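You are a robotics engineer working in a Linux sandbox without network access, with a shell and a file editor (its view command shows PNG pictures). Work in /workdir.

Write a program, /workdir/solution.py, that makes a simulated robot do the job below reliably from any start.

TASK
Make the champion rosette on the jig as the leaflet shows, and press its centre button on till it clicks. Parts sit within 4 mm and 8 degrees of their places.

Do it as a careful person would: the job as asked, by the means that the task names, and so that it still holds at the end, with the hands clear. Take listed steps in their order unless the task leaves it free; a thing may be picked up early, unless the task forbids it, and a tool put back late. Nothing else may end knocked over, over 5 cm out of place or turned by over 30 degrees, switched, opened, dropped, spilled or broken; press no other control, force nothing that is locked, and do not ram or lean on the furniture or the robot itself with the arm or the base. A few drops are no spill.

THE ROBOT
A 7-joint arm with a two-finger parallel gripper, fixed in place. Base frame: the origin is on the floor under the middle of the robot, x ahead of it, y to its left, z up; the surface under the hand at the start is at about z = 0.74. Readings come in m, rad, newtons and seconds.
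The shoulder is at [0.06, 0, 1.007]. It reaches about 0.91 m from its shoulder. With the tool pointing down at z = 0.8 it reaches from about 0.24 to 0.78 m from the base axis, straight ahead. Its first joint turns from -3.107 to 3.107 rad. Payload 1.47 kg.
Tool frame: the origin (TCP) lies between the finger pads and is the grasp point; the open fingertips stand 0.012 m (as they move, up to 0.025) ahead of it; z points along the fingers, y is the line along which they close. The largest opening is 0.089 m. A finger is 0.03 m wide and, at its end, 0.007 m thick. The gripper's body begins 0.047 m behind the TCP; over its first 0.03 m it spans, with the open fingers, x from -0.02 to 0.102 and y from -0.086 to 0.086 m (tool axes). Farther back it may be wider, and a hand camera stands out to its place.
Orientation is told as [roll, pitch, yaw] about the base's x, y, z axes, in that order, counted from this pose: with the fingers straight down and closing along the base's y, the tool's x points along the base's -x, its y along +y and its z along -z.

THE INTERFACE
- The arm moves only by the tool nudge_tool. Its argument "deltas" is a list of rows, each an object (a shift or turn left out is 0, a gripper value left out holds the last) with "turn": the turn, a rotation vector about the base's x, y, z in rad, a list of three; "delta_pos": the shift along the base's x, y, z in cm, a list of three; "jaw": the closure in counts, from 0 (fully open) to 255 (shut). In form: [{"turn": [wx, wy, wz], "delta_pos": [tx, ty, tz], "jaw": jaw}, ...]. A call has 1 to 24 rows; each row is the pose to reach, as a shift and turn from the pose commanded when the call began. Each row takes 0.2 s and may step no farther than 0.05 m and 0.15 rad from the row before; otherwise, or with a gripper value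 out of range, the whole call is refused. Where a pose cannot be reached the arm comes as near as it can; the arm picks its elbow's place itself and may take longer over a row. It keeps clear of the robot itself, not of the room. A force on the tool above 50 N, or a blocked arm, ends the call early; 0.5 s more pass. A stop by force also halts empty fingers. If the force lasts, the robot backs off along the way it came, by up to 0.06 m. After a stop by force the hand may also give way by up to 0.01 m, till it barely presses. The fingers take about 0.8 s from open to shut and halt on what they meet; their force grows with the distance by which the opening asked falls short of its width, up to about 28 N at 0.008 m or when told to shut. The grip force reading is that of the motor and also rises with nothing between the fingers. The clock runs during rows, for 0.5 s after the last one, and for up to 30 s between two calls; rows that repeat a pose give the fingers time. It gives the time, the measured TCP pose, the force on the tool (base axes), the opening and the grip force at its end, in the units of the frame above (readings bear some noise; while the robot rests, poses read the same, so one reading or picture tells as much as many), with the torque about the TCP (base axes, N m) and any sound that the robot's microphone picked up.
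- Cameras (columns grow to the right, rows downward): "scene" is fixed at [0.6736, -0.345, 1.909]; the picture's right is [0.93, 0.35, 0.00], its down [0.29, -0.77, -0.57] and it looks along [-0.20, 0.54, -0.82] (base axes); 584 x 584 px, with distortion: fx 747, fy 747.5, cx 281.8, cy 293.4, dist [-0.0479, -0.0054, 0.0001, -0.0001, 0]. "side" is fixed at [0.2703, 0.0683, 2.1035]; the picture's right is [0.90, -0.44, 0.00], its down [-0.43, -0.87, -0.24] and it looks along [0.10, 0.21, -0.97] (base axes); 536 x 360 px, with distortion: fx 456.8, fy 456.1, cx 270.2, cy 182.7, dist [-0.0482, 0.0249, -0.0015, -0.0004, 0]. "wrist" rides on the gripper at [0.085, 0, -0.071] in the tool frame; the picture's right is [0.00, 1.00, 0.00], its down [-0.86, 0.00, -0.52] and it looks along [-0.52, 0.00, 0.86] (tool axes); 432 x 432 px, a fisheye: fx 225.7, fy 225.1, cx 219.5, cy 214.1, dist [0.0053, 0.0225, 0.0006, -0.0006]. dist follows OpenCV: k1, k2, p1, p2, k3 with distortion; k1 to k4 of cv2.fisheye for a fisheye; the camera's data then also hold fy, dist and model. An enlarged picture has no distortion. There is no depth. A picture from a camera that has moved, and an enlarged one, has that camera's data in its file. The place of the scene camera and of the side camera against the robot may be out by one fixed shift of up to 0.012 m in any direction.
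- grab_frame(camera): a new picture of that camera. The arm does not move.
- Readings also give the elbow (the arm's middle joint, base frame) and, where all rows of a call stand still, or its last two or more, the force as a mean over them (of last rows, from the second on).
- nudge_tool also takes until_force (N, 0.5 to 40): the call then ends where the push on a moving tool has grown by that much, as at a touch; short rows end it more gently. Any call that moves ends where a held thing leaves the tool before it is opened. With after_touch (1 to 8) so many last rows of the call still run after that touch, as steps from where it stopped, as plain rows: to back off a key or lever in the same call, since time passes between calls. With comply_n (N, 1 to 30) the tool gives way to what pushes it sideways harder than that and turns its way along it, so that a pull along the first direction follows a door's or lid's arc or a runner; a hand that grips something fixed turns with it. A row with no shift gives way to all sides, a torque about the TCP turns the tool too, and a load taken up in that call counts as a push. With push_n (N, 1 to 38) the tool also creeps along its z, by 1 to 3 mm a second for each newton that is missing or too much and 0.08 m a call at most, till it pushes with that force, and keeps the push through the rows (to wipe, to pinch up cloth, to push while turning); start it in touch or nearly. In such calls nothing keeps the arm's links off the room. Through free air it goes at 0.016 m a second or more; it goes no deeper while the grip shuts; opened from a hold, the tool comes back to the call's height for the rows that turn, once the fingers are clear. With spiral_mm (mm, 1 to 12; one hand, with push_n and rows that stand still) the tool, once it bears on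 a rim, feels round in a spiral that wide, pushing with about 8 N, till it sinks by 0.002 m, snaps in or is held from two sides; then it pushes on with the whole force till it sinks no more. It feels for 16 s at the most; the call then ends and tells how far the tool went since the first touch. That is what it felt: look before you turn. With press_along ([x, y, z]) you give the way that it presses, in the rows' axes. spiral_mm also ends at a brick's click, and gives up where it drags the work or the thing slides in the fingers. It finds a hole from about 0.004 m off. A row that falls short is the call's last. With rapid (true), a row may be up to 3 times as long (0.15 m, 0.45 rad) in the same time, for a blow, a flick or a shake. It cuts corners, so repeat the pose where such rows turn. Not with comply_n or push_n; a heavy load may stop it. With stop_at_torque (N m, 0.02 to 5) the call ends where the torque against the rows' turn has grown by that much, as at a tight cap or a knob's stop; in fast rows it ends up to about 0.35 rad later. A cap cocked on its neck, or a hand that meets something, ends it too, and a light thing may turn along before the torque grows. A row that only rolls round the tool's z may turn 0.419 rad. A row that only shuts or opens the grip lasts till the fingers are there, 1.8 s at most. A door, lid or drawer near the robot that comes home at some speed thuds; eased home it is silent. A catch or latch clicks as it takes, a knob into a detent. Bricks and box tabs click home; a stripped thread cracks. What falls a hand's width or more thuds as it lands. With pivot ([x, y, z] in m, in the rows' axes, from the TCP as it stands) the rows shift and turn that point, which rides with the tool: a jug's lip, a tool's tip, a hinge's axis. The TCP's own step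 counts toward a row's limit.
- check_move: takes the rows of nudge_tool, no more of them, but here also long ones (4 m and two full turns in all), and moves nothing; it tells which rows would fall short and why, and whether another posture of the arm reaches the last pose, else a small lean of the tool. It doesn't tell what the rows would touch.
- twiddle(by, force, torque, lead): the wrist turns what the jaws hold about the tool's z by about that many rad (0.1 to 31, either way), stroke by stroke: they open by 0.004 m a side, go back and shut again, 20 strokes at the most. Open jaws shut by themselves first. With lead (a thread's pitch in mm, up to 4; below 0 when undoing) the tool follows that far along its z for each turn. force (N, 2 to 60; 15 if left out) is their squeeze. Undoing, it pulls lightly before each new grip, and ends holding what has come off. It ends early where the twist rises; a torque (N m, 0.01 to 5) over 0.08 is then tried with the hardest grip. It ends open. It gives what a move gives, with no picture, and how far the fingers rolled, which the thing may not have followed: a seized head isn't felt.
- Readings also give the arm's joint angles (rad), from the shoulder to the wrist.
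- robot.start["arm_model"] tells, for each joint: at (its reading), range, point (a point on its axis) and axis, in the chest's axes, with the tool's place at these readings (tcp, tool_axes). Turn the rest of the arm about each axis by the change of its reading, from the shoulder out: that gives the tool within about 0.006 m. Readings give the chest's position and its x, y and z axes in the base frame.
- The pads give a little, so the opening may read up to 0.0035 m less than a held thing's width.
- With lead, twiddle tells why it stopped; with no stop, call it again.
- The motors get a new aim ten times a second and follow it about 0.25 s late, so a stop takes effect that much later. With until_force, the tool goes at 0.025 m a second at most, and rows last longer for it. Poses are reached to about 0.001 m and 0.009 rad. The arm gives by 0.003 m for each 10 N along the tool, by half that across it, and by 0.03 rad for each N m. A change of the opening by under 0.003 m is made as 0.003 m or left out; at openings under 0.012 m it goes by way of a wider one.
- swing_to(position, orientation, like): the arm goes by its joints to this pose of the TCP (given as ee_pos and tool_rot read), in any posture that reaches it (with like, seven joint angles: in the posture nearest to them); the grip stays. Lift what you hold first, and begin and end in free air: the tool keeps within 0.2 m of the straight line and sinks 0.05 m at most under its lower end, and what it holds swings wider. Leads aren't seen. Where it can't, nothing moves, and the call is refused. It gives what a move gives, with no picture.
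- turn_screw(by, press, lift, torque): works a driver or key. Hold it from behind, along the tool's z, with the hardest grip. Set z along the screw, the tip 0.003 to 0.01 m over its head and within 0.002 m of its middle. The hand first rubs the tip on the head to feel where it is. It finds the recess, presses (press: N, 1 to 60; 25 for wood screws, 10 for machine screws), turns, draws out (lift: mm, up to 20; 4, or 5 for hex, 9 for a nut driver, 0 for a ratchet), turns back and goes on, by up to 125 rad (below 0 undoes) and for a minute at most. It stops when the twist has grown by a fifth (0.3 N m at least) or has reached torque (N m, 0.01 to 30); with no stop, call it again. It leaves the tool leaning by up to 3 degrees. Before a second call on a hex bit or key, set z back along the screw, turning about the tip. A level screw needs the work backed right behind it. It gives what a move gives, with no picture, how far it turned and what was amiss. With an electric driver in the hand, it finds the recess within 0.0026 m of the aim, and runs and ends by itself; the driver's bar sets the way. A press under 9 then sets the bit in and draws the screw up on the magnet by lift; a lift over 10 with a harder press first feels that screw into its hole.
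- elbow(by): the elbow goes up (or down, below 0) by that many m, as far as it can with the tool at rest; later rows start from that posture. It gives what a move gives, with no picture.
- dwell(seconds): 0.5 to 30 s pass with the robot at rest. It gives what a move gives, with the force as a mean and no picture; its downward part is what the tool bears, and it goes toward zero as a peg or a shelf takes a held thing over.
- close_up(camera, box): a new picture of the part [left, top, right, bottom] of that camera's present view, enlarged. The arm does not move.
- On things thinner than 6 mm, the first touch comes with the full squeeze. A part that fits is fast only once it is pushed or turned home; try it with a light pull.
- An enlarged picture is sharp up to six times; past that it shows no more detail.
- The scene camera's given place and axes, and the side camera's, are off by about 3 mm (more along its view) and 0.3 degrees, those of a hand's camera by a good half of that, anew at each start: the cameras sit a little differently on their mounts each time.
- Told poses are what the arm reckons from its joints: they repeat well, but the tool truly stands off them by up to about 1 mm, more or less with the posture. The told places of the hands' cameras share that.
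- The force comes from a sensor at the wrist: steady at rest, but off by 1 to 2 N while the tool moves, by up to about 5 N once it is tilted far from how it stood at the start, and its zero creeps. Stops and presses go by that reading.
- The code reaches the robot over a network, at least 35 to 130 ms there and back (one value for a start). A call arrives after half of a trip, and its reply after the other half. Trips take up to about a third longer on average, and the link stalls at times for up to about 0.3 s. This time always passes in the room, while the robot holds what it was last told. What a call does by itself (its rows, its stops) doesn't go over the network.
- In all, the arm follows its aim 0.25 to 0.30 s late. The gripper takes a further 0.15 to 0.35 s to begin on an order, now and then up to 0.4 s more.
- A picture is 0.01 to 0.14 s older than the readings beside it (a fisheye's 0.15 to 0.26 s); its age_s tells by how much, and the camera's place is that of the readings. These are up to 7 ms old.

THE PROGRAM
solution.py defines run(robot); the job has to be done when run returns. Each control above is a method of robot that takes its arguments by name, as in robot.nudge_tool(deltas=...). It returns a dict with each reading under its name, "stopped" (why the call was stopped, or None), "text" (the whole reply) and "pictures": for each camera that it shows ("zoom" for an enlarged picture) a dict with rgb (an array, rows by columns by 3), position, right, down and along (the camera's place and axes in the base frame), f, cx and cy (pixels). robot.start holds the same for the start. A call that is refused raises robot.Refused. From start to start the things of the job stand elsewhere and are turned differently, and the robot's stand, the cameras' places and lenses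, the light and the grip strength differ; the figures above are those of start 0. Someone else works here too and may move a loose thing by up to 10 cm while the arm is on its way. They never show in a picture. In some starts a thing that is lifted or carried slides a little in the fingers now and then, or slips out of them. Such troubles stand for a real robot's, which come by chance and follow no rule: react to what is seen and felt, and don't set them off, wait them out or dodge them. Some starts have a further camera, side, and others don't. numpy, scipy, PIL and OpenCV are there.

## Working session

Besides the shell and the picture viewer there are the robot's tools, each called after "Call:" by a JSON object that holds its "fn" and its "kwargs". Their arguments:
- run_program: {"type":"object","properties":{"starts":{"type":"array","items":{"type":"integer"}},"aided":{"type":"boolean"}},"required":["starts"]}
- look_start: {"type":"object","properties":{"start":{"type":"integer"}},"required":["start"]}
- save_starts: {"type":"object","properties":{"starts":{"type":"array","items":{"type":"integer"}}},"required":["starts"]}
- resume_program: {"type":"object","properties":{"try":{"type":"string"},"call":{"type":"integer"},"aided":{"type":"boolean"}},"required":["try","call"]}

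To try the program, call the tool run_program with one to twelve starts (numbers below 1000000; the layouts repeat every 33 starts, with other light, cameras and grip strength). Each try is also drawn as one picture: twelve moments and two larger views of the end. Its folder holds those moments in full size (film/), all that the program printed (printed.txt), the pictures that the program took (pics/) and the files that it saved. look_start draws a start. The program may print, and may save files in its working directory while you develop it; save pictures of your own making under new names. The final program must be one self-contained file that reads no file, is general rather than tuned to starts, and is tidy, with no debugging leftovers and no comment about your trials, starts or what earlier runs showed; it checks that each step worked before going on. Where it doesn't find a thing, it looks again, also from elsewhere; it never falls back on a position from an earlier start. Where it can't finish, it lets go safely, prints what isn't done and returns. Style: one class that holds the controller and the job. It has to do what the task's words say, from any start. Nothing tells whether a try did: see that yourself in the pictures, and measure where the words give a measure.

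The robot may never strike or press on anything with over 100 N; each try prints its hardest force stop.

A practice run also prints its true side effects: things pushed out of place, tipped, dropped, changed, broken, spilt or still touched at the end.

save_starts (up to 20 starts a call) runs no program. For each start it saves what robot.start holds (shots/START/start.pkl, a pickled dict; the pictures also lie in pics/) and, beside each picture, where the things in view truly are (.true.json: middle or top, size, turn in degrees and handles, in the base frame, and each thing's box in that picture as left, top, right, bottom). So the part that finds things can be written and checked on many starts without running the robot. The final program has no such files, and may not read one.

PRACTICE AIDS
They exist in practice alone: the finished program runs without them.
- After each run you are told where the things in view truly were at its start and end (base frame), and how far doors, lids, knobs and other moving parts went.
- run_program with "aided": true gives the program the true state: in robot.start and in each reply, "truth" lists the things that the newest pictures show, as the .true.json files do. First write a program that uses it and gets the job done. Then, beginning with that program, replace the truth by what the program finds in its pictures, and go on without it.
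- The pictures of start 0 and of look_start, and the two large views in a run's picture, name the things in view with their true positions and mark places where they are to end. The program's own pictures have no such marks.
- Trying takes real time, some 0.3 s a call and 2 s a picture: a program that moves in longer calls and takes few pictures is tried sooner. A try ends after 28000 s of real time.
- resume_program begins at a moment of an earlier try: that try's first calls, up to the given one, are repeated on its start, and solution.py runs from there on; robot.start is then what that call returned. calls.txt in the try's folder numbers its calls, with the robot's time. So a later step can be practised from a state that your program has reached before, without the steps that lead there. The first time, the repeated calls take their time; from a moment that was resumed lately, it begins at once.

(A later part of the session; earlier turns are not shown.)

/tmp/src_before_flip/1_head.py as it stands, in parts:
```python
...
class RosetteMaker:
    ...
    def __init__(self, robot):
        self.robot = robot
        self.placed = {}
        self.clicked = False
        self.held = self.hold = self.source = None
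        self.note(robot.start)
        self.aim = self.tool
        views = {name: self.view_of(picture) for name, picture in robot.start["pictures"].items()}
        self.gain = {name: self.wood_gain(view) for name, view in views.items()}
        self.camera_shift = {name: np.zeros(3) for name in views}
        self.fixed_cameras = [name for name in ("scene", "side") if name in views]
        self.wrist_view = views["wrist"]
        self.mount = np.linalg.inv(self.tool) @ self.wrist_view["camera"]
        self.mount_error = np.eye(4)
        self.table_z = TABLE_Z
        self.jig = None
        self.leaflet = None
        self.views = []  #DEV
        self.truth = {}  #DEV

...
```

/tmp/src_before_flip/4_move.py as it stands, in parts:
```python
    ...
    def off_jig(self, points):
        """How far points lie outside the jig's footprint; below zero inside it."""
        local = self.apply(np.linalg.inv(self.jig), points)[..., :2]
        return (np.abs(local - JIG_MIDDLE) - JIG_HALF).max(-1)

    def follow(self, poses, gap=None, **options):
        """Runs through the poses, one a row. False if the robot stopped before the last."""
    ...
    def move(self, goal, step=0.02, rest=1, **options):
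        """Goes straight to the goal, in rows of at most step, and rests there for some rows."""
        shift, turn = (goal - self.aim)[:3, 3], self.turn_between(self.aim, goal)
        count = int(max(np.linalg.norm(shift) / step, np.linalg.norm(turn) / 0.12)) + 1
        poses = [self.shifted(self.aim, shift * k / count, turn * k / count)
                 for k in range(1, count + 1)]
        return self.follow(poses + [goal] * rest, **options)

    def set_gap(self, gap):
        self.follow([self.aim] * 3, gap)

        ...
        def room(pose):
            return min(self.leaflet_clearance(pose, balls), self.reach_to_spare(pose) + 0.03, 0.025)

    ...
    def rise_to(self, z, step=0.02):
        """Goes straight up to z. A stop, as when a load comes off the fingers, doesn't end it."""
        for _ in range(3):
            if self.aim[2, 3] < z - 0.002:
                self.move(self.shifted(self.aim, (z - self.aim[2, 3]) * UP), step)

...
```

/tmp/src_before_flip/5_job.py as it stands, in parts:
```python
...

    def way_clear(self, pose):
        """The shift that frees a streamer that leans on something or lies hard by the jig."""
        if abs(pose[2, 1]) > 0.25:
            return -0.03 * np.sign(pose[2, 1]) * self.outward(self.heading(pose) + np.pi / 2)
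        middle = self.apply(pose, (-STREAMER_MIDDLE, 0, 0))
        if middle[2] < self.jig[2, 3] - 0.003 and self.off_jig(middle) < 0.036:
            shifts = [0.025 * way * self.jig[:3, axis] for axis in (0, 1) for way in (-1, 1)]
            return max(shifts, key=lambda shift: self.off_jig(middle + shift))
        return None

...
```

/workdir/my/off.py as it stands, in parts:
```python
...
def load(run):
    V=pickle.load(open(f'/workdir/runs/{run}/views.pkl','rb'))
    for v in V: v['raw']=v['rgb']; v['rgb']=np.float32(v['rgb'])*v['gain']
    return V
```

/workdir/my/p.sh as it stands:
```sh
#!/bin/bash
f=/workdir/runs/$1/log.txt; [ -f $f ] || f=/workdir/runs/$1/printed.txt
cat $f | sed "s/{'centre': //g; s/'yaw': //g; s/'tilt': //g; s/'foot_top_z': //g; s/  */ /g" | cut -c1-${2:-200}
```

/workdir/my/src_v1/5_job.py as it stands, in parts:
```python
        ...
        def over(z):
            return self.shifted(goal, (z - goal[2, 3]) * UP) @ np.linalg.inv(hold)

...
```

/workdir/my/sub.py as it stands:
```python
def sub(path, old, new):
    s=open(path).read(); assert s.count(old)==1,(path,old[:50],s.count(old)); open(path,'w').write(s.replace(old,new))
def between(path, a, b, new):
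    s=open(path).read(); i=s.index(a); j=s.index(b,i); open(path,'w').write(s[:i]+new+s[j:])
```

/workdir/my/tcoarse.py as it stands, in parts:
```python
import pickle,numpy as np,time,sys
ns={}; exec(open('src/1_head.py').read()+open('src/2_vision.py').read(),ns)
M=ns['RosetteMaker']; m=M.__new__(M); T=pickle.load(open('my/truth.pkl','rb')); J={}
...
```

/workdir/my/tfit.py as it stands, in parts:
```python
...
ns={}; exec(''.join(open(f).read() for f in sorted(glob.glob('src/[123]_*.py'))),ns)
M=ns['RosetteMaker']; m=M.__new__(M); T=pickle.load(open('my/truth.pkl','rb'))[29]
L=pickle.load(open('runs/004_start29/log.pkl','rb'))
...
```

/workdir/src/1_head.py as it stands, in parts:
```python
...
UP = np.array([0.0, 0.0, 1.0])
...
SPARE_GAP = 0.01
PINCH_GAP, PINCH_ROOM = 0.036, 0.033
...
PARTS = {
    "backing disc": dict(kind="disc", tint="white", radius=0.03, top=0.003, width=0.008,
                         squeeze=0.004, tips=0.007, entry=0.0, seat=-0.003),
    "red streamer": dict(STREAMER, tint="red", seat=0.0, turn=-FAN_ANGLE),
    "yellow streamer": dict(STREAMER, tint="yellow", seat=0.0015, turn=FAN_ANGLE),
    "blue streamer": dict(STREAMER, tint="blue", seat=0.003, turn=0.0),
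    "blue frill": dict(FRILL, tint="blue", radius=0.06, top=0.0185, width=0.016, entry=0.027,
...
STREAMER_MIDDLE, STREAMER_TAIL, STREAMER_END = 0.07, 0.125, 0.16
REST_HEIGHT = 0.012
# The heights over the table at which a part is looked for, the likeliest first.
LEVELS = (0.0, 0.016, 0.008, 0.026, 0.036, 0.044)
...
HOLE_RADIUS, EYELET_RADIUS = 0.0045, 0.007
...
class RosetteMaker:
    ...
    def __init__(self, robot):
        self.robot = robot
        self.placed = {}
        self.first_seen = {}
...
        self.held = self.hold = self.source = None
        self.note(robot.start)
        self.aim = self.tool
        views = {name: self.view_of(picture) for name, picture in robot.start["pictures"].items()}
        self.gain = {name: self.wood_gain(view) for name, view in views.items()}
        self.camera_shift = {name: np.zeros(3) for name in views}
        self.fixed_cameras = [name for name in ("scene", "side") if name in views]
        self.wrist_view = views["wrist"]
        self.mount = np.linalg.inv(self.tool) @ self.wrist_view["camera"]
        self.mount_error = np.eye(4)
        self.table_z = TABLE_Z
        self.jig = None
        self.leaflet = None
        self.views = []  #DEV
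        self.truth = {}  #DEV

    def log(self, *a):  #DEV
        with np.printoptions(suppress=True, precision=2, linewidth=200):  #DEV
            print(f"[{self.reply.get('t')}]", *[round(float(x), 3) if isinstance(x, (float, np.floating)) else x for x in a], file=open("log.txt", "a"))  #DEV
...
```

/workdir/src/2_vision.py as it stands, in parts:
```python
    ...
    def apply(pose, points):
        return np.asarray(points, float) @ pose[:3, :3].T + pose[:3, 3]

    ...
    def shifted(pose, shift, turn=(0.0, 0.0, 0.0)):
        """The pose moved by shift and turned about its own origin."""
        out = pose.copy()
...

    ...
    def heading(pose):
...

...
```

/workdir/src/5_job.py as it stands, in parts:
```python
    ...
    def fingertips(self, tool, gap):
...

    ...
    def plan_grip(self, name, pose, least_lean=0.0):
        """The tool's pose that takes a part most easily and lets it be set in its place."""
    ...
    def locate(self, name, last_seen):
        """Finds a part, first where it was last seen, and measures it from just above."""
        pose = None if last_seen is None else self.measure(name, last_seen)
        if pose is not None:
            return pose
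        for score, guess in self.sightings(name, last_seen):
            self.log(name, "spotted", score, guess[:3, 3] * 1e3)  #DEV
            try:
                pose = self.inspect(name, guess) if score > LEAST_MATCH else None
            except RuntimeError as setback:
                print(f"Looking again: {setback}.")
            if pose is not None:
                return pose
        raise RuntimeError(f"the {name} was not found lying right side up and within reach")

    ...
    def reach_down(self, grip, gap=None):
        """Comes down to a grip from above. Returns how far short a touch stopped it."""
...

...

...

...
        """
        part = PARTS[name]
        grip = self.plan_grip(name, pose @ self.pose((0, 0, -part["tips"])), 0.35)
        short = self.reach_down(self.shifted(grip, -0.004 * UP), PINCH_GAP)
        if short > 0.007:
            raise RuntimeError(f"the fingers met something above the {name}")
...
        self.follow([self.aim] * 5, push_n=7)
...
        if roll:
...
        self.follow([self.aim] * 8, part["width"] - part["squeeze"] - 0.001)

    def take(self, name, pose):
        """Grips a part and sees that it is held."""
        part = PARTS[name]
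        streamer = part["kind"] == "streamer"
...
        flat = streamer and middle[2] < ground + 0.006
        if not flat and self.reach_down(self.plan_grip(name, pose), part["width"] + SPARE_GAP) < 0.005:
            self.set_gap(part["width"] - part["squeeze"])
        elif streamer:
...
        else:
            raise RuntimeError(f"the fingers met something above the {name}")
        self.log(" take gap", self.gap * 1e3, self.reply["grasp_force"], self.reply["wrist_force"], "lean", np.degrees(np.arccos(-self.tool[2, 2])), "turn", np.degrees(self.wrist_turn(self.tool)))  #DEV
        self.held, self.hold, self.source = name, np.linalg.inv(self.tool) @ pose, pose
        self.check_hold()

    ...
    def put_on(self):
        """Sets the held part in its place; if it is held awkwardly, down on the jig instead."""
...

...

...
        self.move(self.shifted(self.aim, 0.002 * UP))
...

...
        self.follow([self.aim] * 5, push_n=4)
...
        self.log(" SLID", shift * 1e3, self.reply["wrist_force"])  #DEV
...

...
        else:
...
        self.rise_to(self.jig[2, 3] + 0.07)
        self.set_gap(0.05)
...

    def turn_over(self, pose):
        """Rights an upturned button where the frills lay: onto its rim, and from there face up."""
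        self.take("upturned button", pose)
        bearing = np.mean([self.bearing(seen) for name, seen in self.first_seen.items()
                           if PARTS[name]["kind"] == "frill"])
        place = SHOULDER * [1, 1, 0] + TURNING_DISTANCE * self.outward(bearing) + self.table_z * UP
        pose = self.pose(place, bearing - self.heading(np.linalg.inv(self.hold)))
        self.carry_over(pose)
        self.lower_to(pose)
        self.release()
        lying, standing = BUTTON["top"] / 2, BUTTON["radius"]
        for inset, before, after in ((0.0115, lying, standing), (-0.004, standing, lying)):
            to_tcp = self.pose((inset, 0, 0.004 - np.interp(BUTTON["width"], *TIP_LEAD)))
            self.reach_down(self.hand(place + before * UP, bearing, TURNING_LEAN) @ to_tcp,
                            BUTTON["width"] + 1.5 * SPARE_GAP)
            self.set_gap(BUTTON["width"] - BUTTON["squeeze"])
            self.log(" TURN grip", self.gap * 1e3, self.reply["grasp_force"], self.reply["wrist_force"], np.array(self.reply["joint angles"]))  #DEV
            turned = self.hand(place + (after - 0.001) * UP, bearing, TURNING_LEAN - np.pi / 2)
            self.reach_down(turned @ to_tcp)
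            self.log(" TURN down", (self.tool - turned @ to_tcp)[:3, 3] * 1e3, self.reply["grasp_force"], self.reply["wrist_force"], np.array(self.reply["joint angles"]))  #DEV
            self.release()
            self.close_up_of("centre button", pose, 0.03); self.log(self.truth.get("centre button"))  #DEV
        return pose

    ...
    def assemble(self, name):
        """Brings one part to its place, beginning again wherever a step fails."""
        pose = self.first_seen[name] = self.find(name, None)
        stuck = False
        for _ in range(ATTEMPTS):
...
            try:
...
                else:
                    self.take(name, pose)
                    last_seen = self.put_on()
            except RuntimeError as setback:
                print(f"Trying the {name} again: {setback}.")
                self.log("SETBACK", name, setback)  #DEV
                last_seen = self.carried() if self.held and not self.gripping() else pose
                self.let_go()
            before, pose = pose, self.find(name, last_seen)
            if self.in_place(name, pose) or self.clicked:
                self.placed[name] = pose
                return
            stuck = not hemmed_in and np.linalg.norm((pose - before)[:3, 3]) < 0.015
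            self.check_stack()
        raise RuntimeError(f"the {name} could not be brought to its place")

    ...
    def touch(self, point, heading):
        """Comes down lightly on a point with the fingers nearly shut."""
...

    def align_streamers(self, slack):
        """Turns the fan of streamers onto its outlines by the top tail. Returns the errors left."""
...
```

View /tmp/a.png

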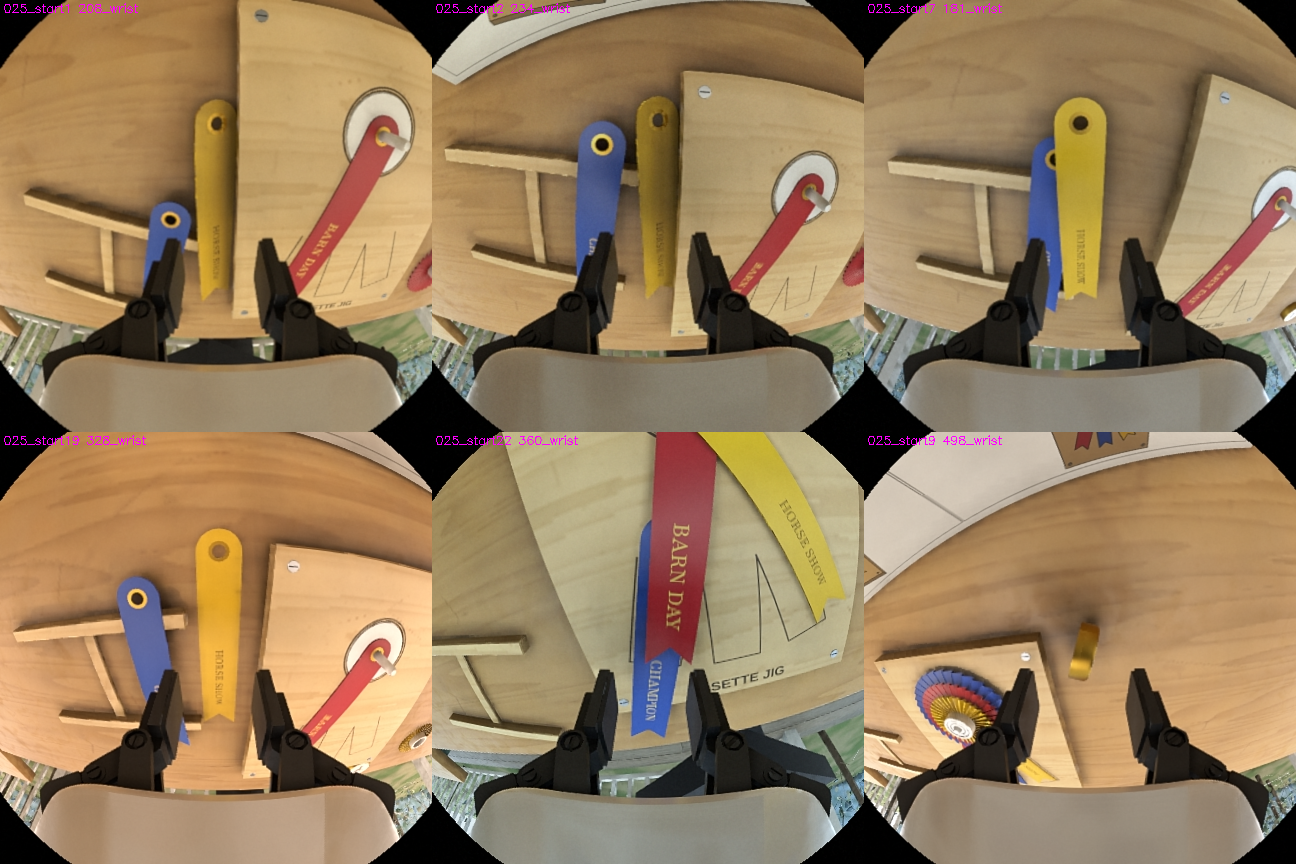

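```bash
cd /workdir && python3 - <<'EOF'
import sys,pickle,numpy as np; sys.path.insert(0,'my')
T=pickle.load(open('my/truth.pkl','rb'))
print('red off middle', max(np.linalg.norm(np.array(t['red streamer']['centre'])*2-t['blue streamer']['centre']-np.array(t['yellow streamer']['centre'])) for t in T.values()))
from sub import *
H='src/1_head.py'; Jb='src/5_job.py'
sub(H,'        self.clicked = False\n','        self.clicked = self.room_made = False\n')
sub(H,'STREAMER_LEVELS = (0.012,','STREAMER_LEVELS = (REST_HEIGHT,')
sub(H,'# The heights over the table','REST_HEIGHT = 0.012\n# The heights over the table')
between(Jb,'    def way_clear(','    def turn_over(','''    def hemmed_in(self, pose, stuck):
        """Whether a fallen streamer has to be given room before the fingers can take it."""
        middle = self.middle_of(pose)
        if -0.005 < self.off_jig(middle) < PINCH_ROOM:
            return stuck or middle[2] < self.jig[2, 3] - 0.002
        low = middle[2] < self.table_z + REST_HEIGHT - 0.0015
        return not self.room_made and (abs(pose[2, 1]) > 0.2 or (stuck and low))

    def make_room(self):
        """Eases the rest 3 cm away from the jig by its crossbar, which the red streamer lay over."""
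        self.room_made = True
        crossbar = self.first_seen["red streamer"] @ self.pose((-STREAMER_MIDDLE, 0, -REST_HEIGHT))
        away = crossbar[:3, 1] * np.sign(crossbar[:3, 1] @ (crossbar - self.jig)[:3, 3])
        self.touch(crossbar[:3, 3] - 0.021 * away, self.heading(crossbar))
        self.move(self.shifted(self.aim, 0.002 * UP))
        self.move(self.shifted(self.aim, 0.037 * away), step=0.003, until_force=5)
        self.log(" ROOM", self.reply["wrist_force"], self.reply["stopped"])  #DEV

    def slide_off_jig(self, pose):
        """Draws a streamer away from the jig's side under the fingertips. Returns the shift."""
        middle = self.middle_of(pose)
        away = self.jig[:3, 1] * np.sign(self.jig[:3, 1] @ (middle - self.jig[:3, 3]))
        shift = (PINCH_ROOM + 0.008 - self.off_jig(middle)) * away
        self.touch(middle + 0.006 * away, self.heading(pose))
        self.follow([self.aim] * 5, push_n=4)
        self.move(self.shifted(self.aim, shift), step=0.0015, push_n=4)
        self.log(" SLID", shift * 1e3, self.reply["wrist_force"])  #DEV
        return shift

    def free(self, pose):
        """Gives a hemmed-in streamer room. Returns where it should lie then."""
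        if self.room_made:
            pose = self.shifted(pose, self.slide_off_jig(pose))
        else:
            self.make_room()
        self.rise_to(self.jig[2, 3] + 0.07)
        self.set_gap(0.05)
        return self.pose((*pose[:2, 3], self.table_z), self.heading(pose))

''')
between(Jb,'            shift = self.way_clear(pose, stuck)','            except RuntimeError as setback:\n                print(f"Trying','''            hemmed_in = PARTS[name]["kind"] == "streamer" and self.hemmed_in(pose, stuck)
            try:
                if hemmed_in:
                    last_seen = self.free(pose)
                else:
                    self.take(name, pose)
                    last_seen = self.put_on()
''')
sub(Jb,'stuck = shift is None and','stuck = not hemmed_in and')
between(Jb,'    def pinch(','        self.log(" take gap"','''    def middle_of(self, streamer):
        return self.apply(streamer, (-STREAMER_MIDDLE, 0, 0))

    def pinch(self, name, pose, roll):
        """Catches a streamer that lies on something between the corners of the fingertips.

        The hand rolls by roll about the fingertip that touches first, so that the other sinks.
        """
        part = PARTS[name]
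        grip = self.plan_grip(name, pose @ self.pose((0, 0, -part["tips"])), 0.35)
        short = self.reach_down(self.shifted(grip, -0.004 * UP), PINCH_GAP)
        if short > 0.007:
            raise RuntimeError(f"the fingers met something above the {name}")
        idle = np.array(self.reply["moment"])
        self.follow([self.aim] * 5, push_n=7)
        self.log(" flat", short * 1e3, roll, (self.reply["moment"] - idle) @ pose[:3, 0])  #DEV
        if roll:
            side = np.sign((self.reply["moment"] - idle) @ pose[:3, 0])
            tip = pose @ self.pose((-STREAMER_MIDDLE, side * part["radius"], 0))
            rolled = self.shifted(tip, 0, side * roll * pose[:3, 0])
            self.move(rolled @ np.linalg.inv(tip) @ self.aim, step=0.001, rest=3, push_n=5)
        self.follow([self.aim] * 8, part["width"] - part["squeeze"] - 0.001)

    def take(self, name, pose):
        """Grips a part and sees that it is held."""
        part = PARTS[name]
        streamer = part["kind"] == "streamer"
        middle = self.middle_of(pose)
        ground = self.jig[2, 3] if self.off_jig(middle) < PINCH_ROOM else self.table_z
        flat = streamer and middle[2] < ground + 0.006
        if not flat and self.reach_down(self.plan_grip(name, pose), part["width"] + SPARE_GAP) < 0.005:
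            self.set_gap(part["width"] - part["squeeze"])
        elif streamer:
            self.pinch(name, pose, 0.0 if flat else 0.2)
        else:
            raise RuntimeError(f"the fingers met something above the {name}")
''')
EOF
cat > /tmp/exp1.py <<'EOF'
def exp(m):
    m.held = None; m.room_made = False
    m.assemble("yellow streamer"); m.assemble("blue streamer")
    print(np.degrees(list(m.align_streamers(0.4 * TAIL_SLACK).values())))
EOF
python3 my/resume.py 025_start1 /tmp/exp1.py; for s in 1 7 19; do t=$(my/p.sh 025_start$s | grep -A30 "DROP yellow" | grep -m1 "measure yellow streamer \[" | sed 's/^\[\([0-9]*\)\..*/\1/'); echo $s $t $(grep -E " ($t|$((t+1)))\.[0-9] s" runs/025_start$s/calls.txt | tr '\n' ';'); done; my/p.sh 025_start22 150 | sed -n '/STARTED yellow/,$p' | grep -E "DROP|take|flat|SETBACK|SLID|measure blue streamer \[" | uniq -f1 | cut -c1-110 | head -12
```

```text
red off middle 0.0014142135623731943
1381 solution.py
1 162 121 162.7 s nudge_tool;122 162.7 s close_up;123 162.8 s grab_frame;
7 216 149 216.1 s nudge_tool;150 216.2 s close_up;151 216.5 s grab_frame;
19 269 189 269.1 s nudge_tool;190 269.2 s close_up;191 269.3 s grab_frame;
[361.5] flat 2.627
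[366.1] take gap 29.9 28.0 [0.3, -2.4, 6.7] lean 20.512 turn 11.026
[400.9] measure blue streamer [0.257, 0.401, 0.757], -64.0, 0, [0.756, 0.758]}
```

```bash
cd /workdir && wc -l src/* && cat build.sh && cat /tmp/exp1.py && cat my/resume.py
```

```text
  166 src/1_head.py
  230 src/2_vision.py
  146 src/3_fit.py
  172 src/4_move.py
  667 src/5_job.py
 1381 total
#!/bin/bash
# build.sh dev|final
cd /workdir
if [ "$1" = final ]; then cat src/[1-5]_*.py | grep -v '#DEV$' > solution.py; else cat src/[1-5]_*.py > solution.py; fi
python3 -c "import ast;ast.parse(open('solution.py').read())" && wc -l solution.py
def exp(m):
    m.held = None; m.room_made = False
    m.assemble("yellow streamer"); m.assemble("blue streamer")
    print(np.degrees(list(m.align_streamers(0.4 * TAIL_SLACK).values())))
# resume.py run exp.py : solution.py = dev build + saved state + experiment (def exp(m))
import sys,pickle,base64,os
os.system('/workdir/build.sh dev')
st=open(f'/workdir/runs/{sys.argv[1]}/state.pkl','rb').read()
open('/workdir/solution.py','a').write(f'''

def run(robot):
    import pickle, base64
    m = RosetteMaker.__new__(RosetteMaker)
    m.__dict__.update(pickle.loads(base64.b64decode({base64.b64encode(st)!r})))
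    m.wrist_view["rgb"] = np.zeros((m.size, m.size, 3), np.float32)
    m.robot, m.views, m.truth = robot, [], {{}}
    m.note(robot.dwell(seconds=0.5)); m.aim = m.tool
    try: exp(m)
    finally: m.dump()

'''+open(sys.argv[2]).read())
```

```bash
cd /workdir && cat src/1_head.py src/2_*.py
```

```text
"""Makes the champion rosette on its jig, in the order of the leaflet.

Lengths are in metres and angles in radians, in the base frame. A pose is a 4 x 4 matrix.
A part's origin lies in its underside, on the axis that goes over the post; its x axis points
to what is the top of the finished rosette. The jig's origin is the middle of its printed ring.
"""
import cv2
import numpy as np
from scipy.ndimage import gaussian_filter1d
from scipy.optimize import least_squares
from scipy.spatial.transform import Rotation

UP = np.array([0.0, 0.0, 1.0])
TABLE_Z = 0.74

# The robot: reach, fingertip lead at each opening, and balls (x, y, z, radius) round the hand.
SHOULDER = np.array([0.06, 0.0, 1.007])
ARM_REACH, WRIST_OFFSET, HAND_LENGTH = 0.64, 0.076, 0.247
TOOL_DOWN = np.diag([-1.0, 1.0, -1.0])
FULL_GAP = 0.089
TIP_LEAD = ((0.0, 0.015, 0.030, 0.044, 0.061, 0.089), (0.0248, 0.0255, 0.0251, 0.024, 0.0213, 0.01))
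FINGER_HALF_WIDTH, FINGER_THICKNESS = 0.015, 0.007
HAND_BALLS = np.array([[0, 0.03, 0, 0.02], [0, -0.03, 0, 0.02], [0, 0.055, -0.06, 0.032],
                       [0, -0.055, -0.06, 0.032], [0.088, 0, -0.075, 0.032], [0.05, 0, -0.11, 0.03],
                       [0, 0, -0.11, 0.06], [0, 0, -0.18, 0.05], [0, 0, -0.25, 0.065]])
WRIST_TURN_LIMIT = 2.7
LOOK_HEIGHT = 0.05
CARRY_HEIGHT = 0.04
SPARE_GAP = 0.01
PINCH_GAP, PINCH_ROOM = 0.036, 0.033
PAD_GIVE = 0.0002
ARM_GIVE, ARM_STRAY = 0.00033, 0.00022

# The jig.
JIG_HEIGHT = 0.016
JIG_MIDDLE, JIG_HALF = np.array([-0.06, 0.0]), np.array([0.135, 0.1])
RING_RADIUS, RING_OUTER_RADIUS = 0.0321, 0.0328
FAN_ANGLE = np.radians(20)
FREE_SPOT = (-0.07, 0.076, 0.0)
# Views of the ring for calibration: the hand's turn, lean, distance back and height.
RING_VIEWS = ((0, 0, 0.07, 0.055), (0, 0, 0, 0.045), (1.5, 0, 0, 0.05), (0, 0.5, 0, 0.05),
              (-1.5, 0, 0, 0.05), (0, 0, 0, 0.085), (0, 0, 0.13, 0.12))

# The parts, in the order of the leaflet. width is what the fingers span, squeeze how much closer
# they are asked to shut, tips their height over the part's underside. Counted from the jig's top,
# the underside meets what it goes onto at entry and comes to rest at seat.
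STREAMER = dict(kind="streamer", radius=0.015, top=0.0015, width=0.03, squeeze=0.006, tips=-0.007,
                entry=0.027)
FRILL = dict(kind="frill", squeeze=0.006, tips=0.0055)
BUTTON = dict(radius=0.021, top=0.0135, width=0.042, squeeze=0.004, tips=0.0035, entry=0.0235,
              seat=0.0175)
PARTS = {
    "backing disc": dict(kind="disc", tint="white", radius=0.03, top=0.003, width=0.008,
                         squeeze=0.004, tips=0.007, entry=0.0, seat=-0.003),
    "red streamer": dict(STREAMER, tint="red", seat=0.0, turn=-FAN_ANGLE),
    "yellow streamer": dict(STREAMER, tint="yellow", seat=0.0015, turn=FAN_ANGLE),
    "blue streamer": dict(STREAMER, tint="blue", seat=0.003, turn=0.0),
    "blue frill": dict(FRILL, tint="blue", radius=0.06, top=0.0185, width=0.016, entry=0.027,
                       seat=0.0045),
    "red frill": dict(FRILL, tint="red", radius=0.048, top=0.015, width=0.024, entry=0.023,
                      seat=0.0075),
    "yellow frill": dict(FRILL, tint="yellow", radius=0.036, top=0.0115, width=0.032, entry=0.023,
                         seat=0.0107),
    "centre button": dict(BUTTON, kind="button", tint="white", turn=0.0),
}
STEPS = tuple(PARTS)
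PARTS["upturned button"] = dict(BUTTON, kind="cup", tint="yellow")
STREAMER_MIDDLE, STREAMER_TAIL, STREAMER_END = 0.07, 0.125, 0.16
REST_HEIGHT = 0.012
# The heights over the table at which a part is looked for, the likeliest first.
LEVELS = (0.0, 0.016, 0.008, 0.026, 0.036, 0.044)
STREAMER_LEVELS = (REST_HEIGHT, 0.0, 0.019, 0.006, 0.028)
HOLE_RADIUS, EYELET_RADIUS = 0.0045, 0.007
HUB_WALL = 0.0035
FRILL_THICKNESS = 0.0035
BUTTON_RING_RADIUS = 0.0171
HORSE_MM = ((4.6, 10.1), (9.3, 4.6), (8.5, 3.4), (6.3, 5), (4.1, -0.6), (3.9, -2.3), (6.1, -5.3),
            (5.4, -9.6), (4.5, -9.5), (5, -5.9), (2.4, -3.1), (1.8, -10.1), (0.8, -10.1),
            (0.8, -2.6), (-4.1, -2), (-4.6, -5), (-3.6, -10.1), (-4.8, -10.1), (-6.3, -5.4),
            (-6.4, -2.6), (-8, -5.5), (-8.3, -10.1), (-9.4, -10.1), (-9.1, -5), (-8.1, -1.1),
            (-9.6, -3), (-10.5, -2), (-8.4, 2), (-6.3, 3.4), (1, 3.4))

# An upturned button is righted this far from the shoulder, by a hand that starts at this lean.
TURNING_DISTANCE, TURNING_LEAN = 0.56, 1.1

# How far a fit may move a part: shifts along, and turns about, the part's x, y and z.
LYING_FLAT = (0.01, 0.01, 0.0002, 0.001, 0.001, 0.2)
ANY_HEIGHT = (0.01, 0.01, 0.01, 0.001, 0.001, 0.2)
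ANY_WAY = (0.01, 0.01, 0.01, 0.2, 0.2, 0.2)

# What counts as seen, and as being in its place.
LEAST_MATCH, LEAST_SHARE, GOOD_SHARE = 0.35, 0.7, 0.88
PLACE_SLACK, ANGLE_SLACK, TAIL_SLACK = 0.003, np.radians(4.5), np.radians(3)
ATTEMPTS = 12
# Where a part is tried, nearest first, till it goes on: along and across the hand.
FEEL_ROUND = sorted(((0.0007 * (i + j % 2 / 2), 0.0006 * j, 0.0) for i in range(-3, 4)
                     for j in range(-3, 4)), key=lambda p: np.hypot(p[0], 1.2 * p[1]))[:27]
PRESS_FORCES = (5, 10, 15, 20, 24, 28, 32, 35, 38, 38)

# The leaflet, a leaning card that the hand has to keep off, and a sketch of its print.
LEAFLET_SIZE = (0.42, 0.297)
LEAFLET_LEAN = np.radians(27)
LEAFLET_DEPTH = 0.193
LEAFLET_PRINT = (
    " ..............:....        ",
    " ..:.::.....:.::....        ",
    ".  .   :    ..:  .....    :.",
    "  :++::          .     .  . ",
    "  ++++: ...     :+:.   :+:. ",
    " :++++ .::..:. .+::.  .+::  ",
    " :+++: .:::::: ::::   :::.  ",
    "   .:  .....:.. ...    ..   ",
    "..    +:    .+.    :::    :.",
    "   .:                       ",
    "  .+#:.  .+:   .:+:  ....   ",
    "  ::::  .+##...:+++:..:++:..",
    " .:::. .::+::.::+++::::+:+:.",
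    "   ..  .:::.. ::::::...::...",
    "      ::.     .....:...     ",
    "     .+##+.        +##:     ",
    "     +##++         +##:     ",
    "    :+##+.         +##:     ",
    "    .:+++          +##:     ",
    "......... ............. ... ",
)


class RosetteMaker:
    """Finds the parts, moves the arm and builds the rosette."""

    def __init__(self, robot):
        self.robot = robot
        self.placed = {}
        self.first_seen = {}
        self.clicked = self.room_made = False
        self.held = self.hold = self.source = None
        self.note(robot.start)
        self.aim = self.tool
        views = {name: self.view_of(picture) for name, picture in robot.start["pictures"].items()}
        self.gain = {name: self.wood_gain(view) for name, view in views.items()}
        self.camera_shift = {name: np.zeros(3) for name in views}
        self.fixed_cameras = [name for name in ("scene", "side") if name in views]
        self.wrist_view = views["wrist"]
        self.mount = np.linalg.inv(self.tool) @ self.wrist_view["camera"]
        self.mount_error = np.eye(4)
        self.table_z = TABLE_Z
        self.jig = None
        self.leaflet = None
        self.views = []  #DEV
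        self.truth = {}  #DEV

    def log(self, *a):  #DEV
        with np.printoptions(suppress=True, precision=2, linewidth=200):  #DEV
            print(f"[{self.reply.get('t')}]", *[round(float(x), 3) if isinstance(x, (float, np.floating)) else x for x in a], file=open("log.txt", "a"))  #DEV
  #DEV
    def dump(self):  #DEV
        import pickle  #DEV
        pickle.dump(self.views, open("views.pkl", "wb"))  #DEV
        state = {k: v for k, v in self.__dict__.items() if k not in ("robot", "views", "reply")}  #DEV
        state.update(size=len(self.wrist_view["rgb"]), wrist_view=dict(self.wrist_view, rgb=None))  #DEV
        pickle.dump(state, open("state.pkl", "wb"))  #DEV
  #DEV
    def six(self, a, b):  #DEV
        d = np.linalg.inv(a) @ b  #DEV
        return np.r_[d[:3, 3] * 1e3, np.degrees(Rotation.from_matrix(d[:3, :3]).as_rotvec())]  #DEV
  #DEV
    # ------------------------------------------------------------------ geometry

    @staticmethod
    def pose(position, heading=0.0):
        """A level pose whose x axis points along heading."""
        out = np.eye(4)
        out[:3, :3] = Rotation.from_rotvec(heading * UP).as_matrix()
        out[:3, 3] = position
        return out

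    @staticmethod
    def apply(pose, points):
        return np.asarray(points, float) @ pose[:3, :3].T + pose[:3, 3]

    @staticmethod
    def shifted(pose, shift, turn=(0.0, 0.0, 0.0)):
        """The pose moved by shift and turned about its own origin."""
        out = pose.copy()
        out[:3, :3] = Rotation.from_rotvec(turn).as_matrix() @ pose[:3, :3]
        out[:3, 3] += shift
        return out

    @staticmethod
    def heading(pose):
        return np.arctan2(pose[1, 0], pose[0, 0])

    @staticmethod
    def wrap(angle):
        return (angle + np.pi) % (2 * np.pi) - np.pi

    @staticmethod
    def outward(angle):
        return np.stack([np.cos(angle), np.sin(angle), np.zeros_like(angle)], -1)

    def circle(self, count):
        return self.outward(np.linspace(0, 2 * np.pi, count, endpoint=False))

    # ------------------------------------------------------------------ pictures

    @staticmethod
    def view_of(picture):
        """A picture with its camera's pose as a matrix."""
        camera = np.eye(4)
        axes = np.column_stack([picture["right"], picture["down"], picture["along"]])
        camera[:3, :3] = Rotation.from_matrix(axes).as_matrix()
        camera[:3, 3] = picture["position"]
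        return dict(picture, camera=camera, rgb=np.asarray(picture["rgb"], np.float32))

    def project(self, view, points):
        """The pixels at which the view shows the points."""
        x, y, z = np.moveaxis(self.apply(np.linalg.inv(view["camera"]), points), -1, 0)
        k = view.get("dist")
        if view.get("model") == "fisheye":
            off = np.hypot(x, y) + 1e-12
            angle = np.arctan2(off, z)
            scale = angle * np.polyval([*k[3::-1], 1], angle ** 2) / off
            x, y = x * scale, y * scale
        else:
            z = np.maximum(z, 1e-4)
            x, y = x / z, y / z
            if k is not None:
                scale = np.polyval([k[4], k[1], k[0], 1], np.minimum(x * x + y * y, 2.0))
                x, y = x * scale, y * scale
        return np.stack([view["f"] * x + view["cx"], view.get("fy", view["f"]) * y + view["cy"]], -1)

    def colours(self, view, points):
        """The colours at a grid of points; black where the view doesn't show them."""
        pixels = np.clip(self.project(view, points), -9, 9999).astype(np.float32)
        return cv2.remap(view["rgb"], pixels[..., 0], pixels[..., 1], cv2.INTER_LINEAR)

    @staticmethod
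    def grid(centre, z, half, step):
        ticks = np.arange(-round(half / step), round(half / step) + 1) * step
        x, y = np.meshgrid(centre[0] + ticks, centre[1] + ticks)
        return np.stack([x, y, np.full_like(x, z)], -1)

    def wood_gain(self, view):
        """Channel gains that take the cast out of a view, judged by the table's wood."""
        seen = self.colours(view, self.grid(SHOULDER, TABLE_Z, 0.9, 0.008)).reshape(-1, 3) + 1
        r, g, b = seen.T
        wood = (g > 0.6 * r) & (g < 0.92 * r) & (b > 0.42 * g) & (b < 0.78 * g) & (r > 70)
        if wood.sum() < 100:
            return np.ones(3, np.float32)
        return np.float32([180, 135, 80] / np.median(seen[wood], 0))

    @staticmethod
    def tints(colours):
        """How far, from 0 to 1, each colour is red, blue, yellow, white or any strong colour."""
        def ramp(value, low, high):
            return np.clip((value - low) / (high - low), 0, 1)

        r, g, b = np.moveaxis(colours + 6, -1, 0)
        lit = ramp(colours.max(-1), 35, 60)
        out = dict(red=ramp(g / r, 0.62, 0.52) * ramp(b / g, 0.55, 0.68) * lit,
                   blue=ramp(b / r, 1.15, 1.4) * lit,
                   yellow=ramp(b / g, 0.56, 0.44) * ramp(g / r, 0.58, 0.66) * lit,
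                   white=ramp(b / r, 0.62, 0.72) * ramp(b / r, 1.25, 1.1) * ramp(g, 135, 170))
        out["coloured"] = np.maximum(ramp(b / r, 0.72, 0.62) * lit, out["blue"])
        return out

    # ------------------------------------------------------------------ rough search

    @staticmethod
    def mean_over(image, mask):
        return cv2.filter2D(np.float32(image), -1, np.float32(mask / mask.sum()),
                            borderType=cv2.BORDER_CONSTANT)

    def fan_lines(self):
        """Points on the streamer outlines that are printed on the jig, and their normals."""
        points, normals = [], []
        for angle in (-FAN_ANGLE, 0.0, FAN_ANGLE):
            along, across = self.outward(angle), self.outward(angle + np.pi / 2)
            for side in (-0.017, 0.017):
                for distance in np.linspace(0.108, 0.16, 12):
                    points.append(side * across - distance * along)
                    normals.append(across)
            for side in np.linspace(-0.012, 0.012, 6):
                points.append(side * across - 0.165 * along)
                normals.append(along)
        return np.array(points), np.array(normals)

    def spot_jig(self, view, centre=SHOULDER, half=0.85):
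        """The best match for the jig's ring and outlines, as (score, pose)."""
        step = 0.0015
        grid = self.grid(centre, TABLE_Z + JIG_HEIGHT, half, step)
        colours = self.colours(view, grid)
        ground = cv2.morphologyEx(colours, cv2.MORPH_CLOSE, np.ones((7, 7)))
        pale_wood = (ground[..., 2] < 0.8 * ground[..., 0]) & (ground[..., 2] > 70)
        ink = np.minimum((1 - colours[..., 1] / (ground[..., 1] + 1)) / 0.15, 1) * pale_wood
        radius = np.linalg.norm(self.grid((0, 0), 0, 0.046, step), axis=-1)
        off = np.abs(radius - RING_RADIUS)
        ring = self.mean_over(ink, off < 0.001) - self.mean_over(
            np.maximum(ink, ~pale_wood), (off > 0.007) & (radius < 0.046))
        ink = cv2.GaussianBlur(np.float32(ink), (0, 0), 0.8)
        lines = self.fan_lines()[0]
        found = []
        for _ in range(3):
            at = np.unravel_index(ring.argmax(), ring.shape)
            poses = [self.pose(grid[at], angle) for angle in np.radians(np.arange(0, 360, 0.5))]
            cells = np.float32([(self.apply(p, lines) - grid[0, 0]) / step for p in poses])
            fan = cv2.remap(ink, cells[..., 0], cells[..., 1], cv2.INTER_LINEAR).mean(1)
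            found.append((min(ring[at], 2 * (fan.max() - np.median(fan))), poses[fan.argmax()]))
            ring[np.linalg.norm(grid - grid[at], axis=-1) < 0.02] = -1
        return max(found, key=lambda match: match[0])

    def spot_leaflet(self, view):
        """The best match for the leaflet, as (score, pose of the middle of its lower edge)."""
        sketch = np.float32([[-" .:+#".index(c) for c in row] for row in LEAFLET_PRINT])
        sketch = cv2.resize(sketch, None, fx=2, fy=2)
        across, up = np.meshgrid(np.arange(0.55, -0.55, -LEAFLET_SIZE[0] / sketch.shape[1]),
                                 np.linspace(LEAFLET_SIZE[1] - 0.004, 0.004, sketch.shape[0]))
        face = np.stack([up * np.sin(LEAFLET_LEAN), across, up * np.cos(LEAFLET_LEAN)], -1)
        blur = 0.004 * view["f"] / np.linalg.norm(view["camera"][:3, 3] - self.jig[:3, 3])
        soft = dict(view, rgb=cv2.GaussianBlur(view["rgb"].min(-1), (0, 0), blur))
        best = (-1.0, None)
        for angle in self.heading(self.jig) + np.radians(np.arange(-45, 46, 2.5)):
            for distance in np.arange(0.04, 0.4, 0.008):
                foot = self.pose(self.jig[:3, 3] + distance * self.outward(angle) - JIG_HEIGHT * UP,
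                                 angle)
                seen = self.colours(soft, self.apply(foot, face))
                shown = seen > 8
                if shown.mean() < 0.2:
                    continue
                seen[~shown] = seen[shown].mean()
                match = cv2.matchTemplate(seen, sketch, cv2.TM_CCOEFF_NORMED)[0]
                if match.max() > best[0]:
                    middle = across[0, match.argmax():][:sketch.shape[1]].mean()
                    best = (match.max(), foot @ self.pose((0, middle, 0)))
        return best

    def spot_part(self, view, name, centre, half, level):
        """The best match, as (score, pose), within half of centre and at a level over the table."""
        part = PARTS[name]
        kind, radius = part["kind"], part["radius"]
        z = self.table_z + level
        step = 0.0025 if half > 0.2 else 0.0015
        span = 0.1 if kind == "streamer" else radius + 0.02
        grid = self.grid(centre, z + (0.003 if kind == "frill" else part["top"]), half + span, step)
        tints = self.tints(self.colours(view, grid))
        own = tints[part["tint"]]
        unlike_table = own + 0.5 * np.maximum(1 - tints["coloured"] - own, 0)
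        barred = 9.0 * (np.linalg.norm(grid[..., :2] - centre[:2], axis=-1) > half)
        local = self.grid((0, 0), 0, span, step)
        if kind == "streamer":
            return self.spot_streamer(view, part, grid, local, own, unlike_table, barred)
        r = np.linalg.norm(local, axis=-1)
        score = -self.mean_over(unlike_table, (r > radius + 0.005) & (r < radius + 0.014)) - barred
        if kind == "frill":
            hub = part["width"] / 2
            score += self.mean_over(own, (r > hub + 0.005) & (r < radius - 0.002))
            score -= 0.5 * np.clip(1 - 5 * self.mean_over(tints["white"], r < hub + 0.004), 0, 1)
        elif kind in ("disc", "cup"):
            score += self.mean_over(own, (r > 0.015) & (r < radius - 0.001))
        else:
            score += self.mean_over(own, (r > 0.012) & (r < 0.019))
            score -= np.abs(self.mean_over(own, r < 0.009) - 0.35) * 0.6
            score -= np.maximum(self.mean_over(tints["yellow"] + tints["red"] + tints["blue"],
                                               (r > 0.023) & (r < 0.034)) - 0.2, 0)
        at = np.unravel_index(score.argmax(), score.shape)
        return score[at], self.pose((*grid[at][:2], z))

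    def spot_streamer(self, view, part, grid, local, own, unlike_table, barred):
        """Finds the strip, then tells its round end from its forked one."""
        best = (-np.inf, None, None)
        for angle in np.radians(np.arange(0, 180, 4)):
            x = np.abs(local @ self.outward(angle))
            y = np.abs(local @ self.outward(angle + np.pi / 2))
            rim = (x < 0.096) & (y < 0.025) & ((x > 0.088) | (y > 0.017))
            score = (self.mean_over(own, (x < 0.084) & (y < 0.014))
                     - 0.7 * self.mean_over(unlike_table, rim) - barred)
            if score.max() > best[0]:
                best = (score.max(), grid[np.unravel_index(score.argmax(), score.shape)], angle)
        score, middle, angle = best
        strip = self.apply(np.linalg.inv(self.pose(middle, angle)), grid)
        weight = own * (np.abs(strip[..., 0]) < 0.1) * (np.abs(strip[..., 1]) < 0.022) + 1e-9
        middle = np.average(grid, (0, 1), np.repeat(weight[..., None], 3, -1))
        spread = np.cov(grid[..., :2].reshape(-1, 2).T, aweights=weight.ravel())
        angle = 0.5 * np.arctan2(2 * spread[0, 1], spread[0, 0] - spread[1, 1])
        x, y = np.meshgrid(np.arange(-0.18, 0.035, 0.001), np.arange(-0.014, 0.0145, 0.001))
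        r = np.hypot(x, y)
        shape = np.float32((r > 0.006) & np.where(x > 0, r < 0.015, x > -0.148 - 0.8 * np.abs(y)))
        ends = []
        for heading in (angle, angle + np.pi):
            pose = self.pose(middle + 0.072 * self.outward(heading) - part["top"] * UP, heading)
            points = self.apply(pose, np.stack([x, y, np.full_like(x, part["top"])], -1))
            seen = np.float32(self.tints(self.colours(view, points))[part["tint"]])
            misfit = cv2.matchTemplate(seen, shape[:, 15:-15], cv2.TM_SQDIFF)[0]
            ends.append((misfit.min(), pose @ self.pose((0.001 * (misfit.argmin() - 15), 0, 0))))
        return score, min(ends, key=lambda end: end[0])[1]
```

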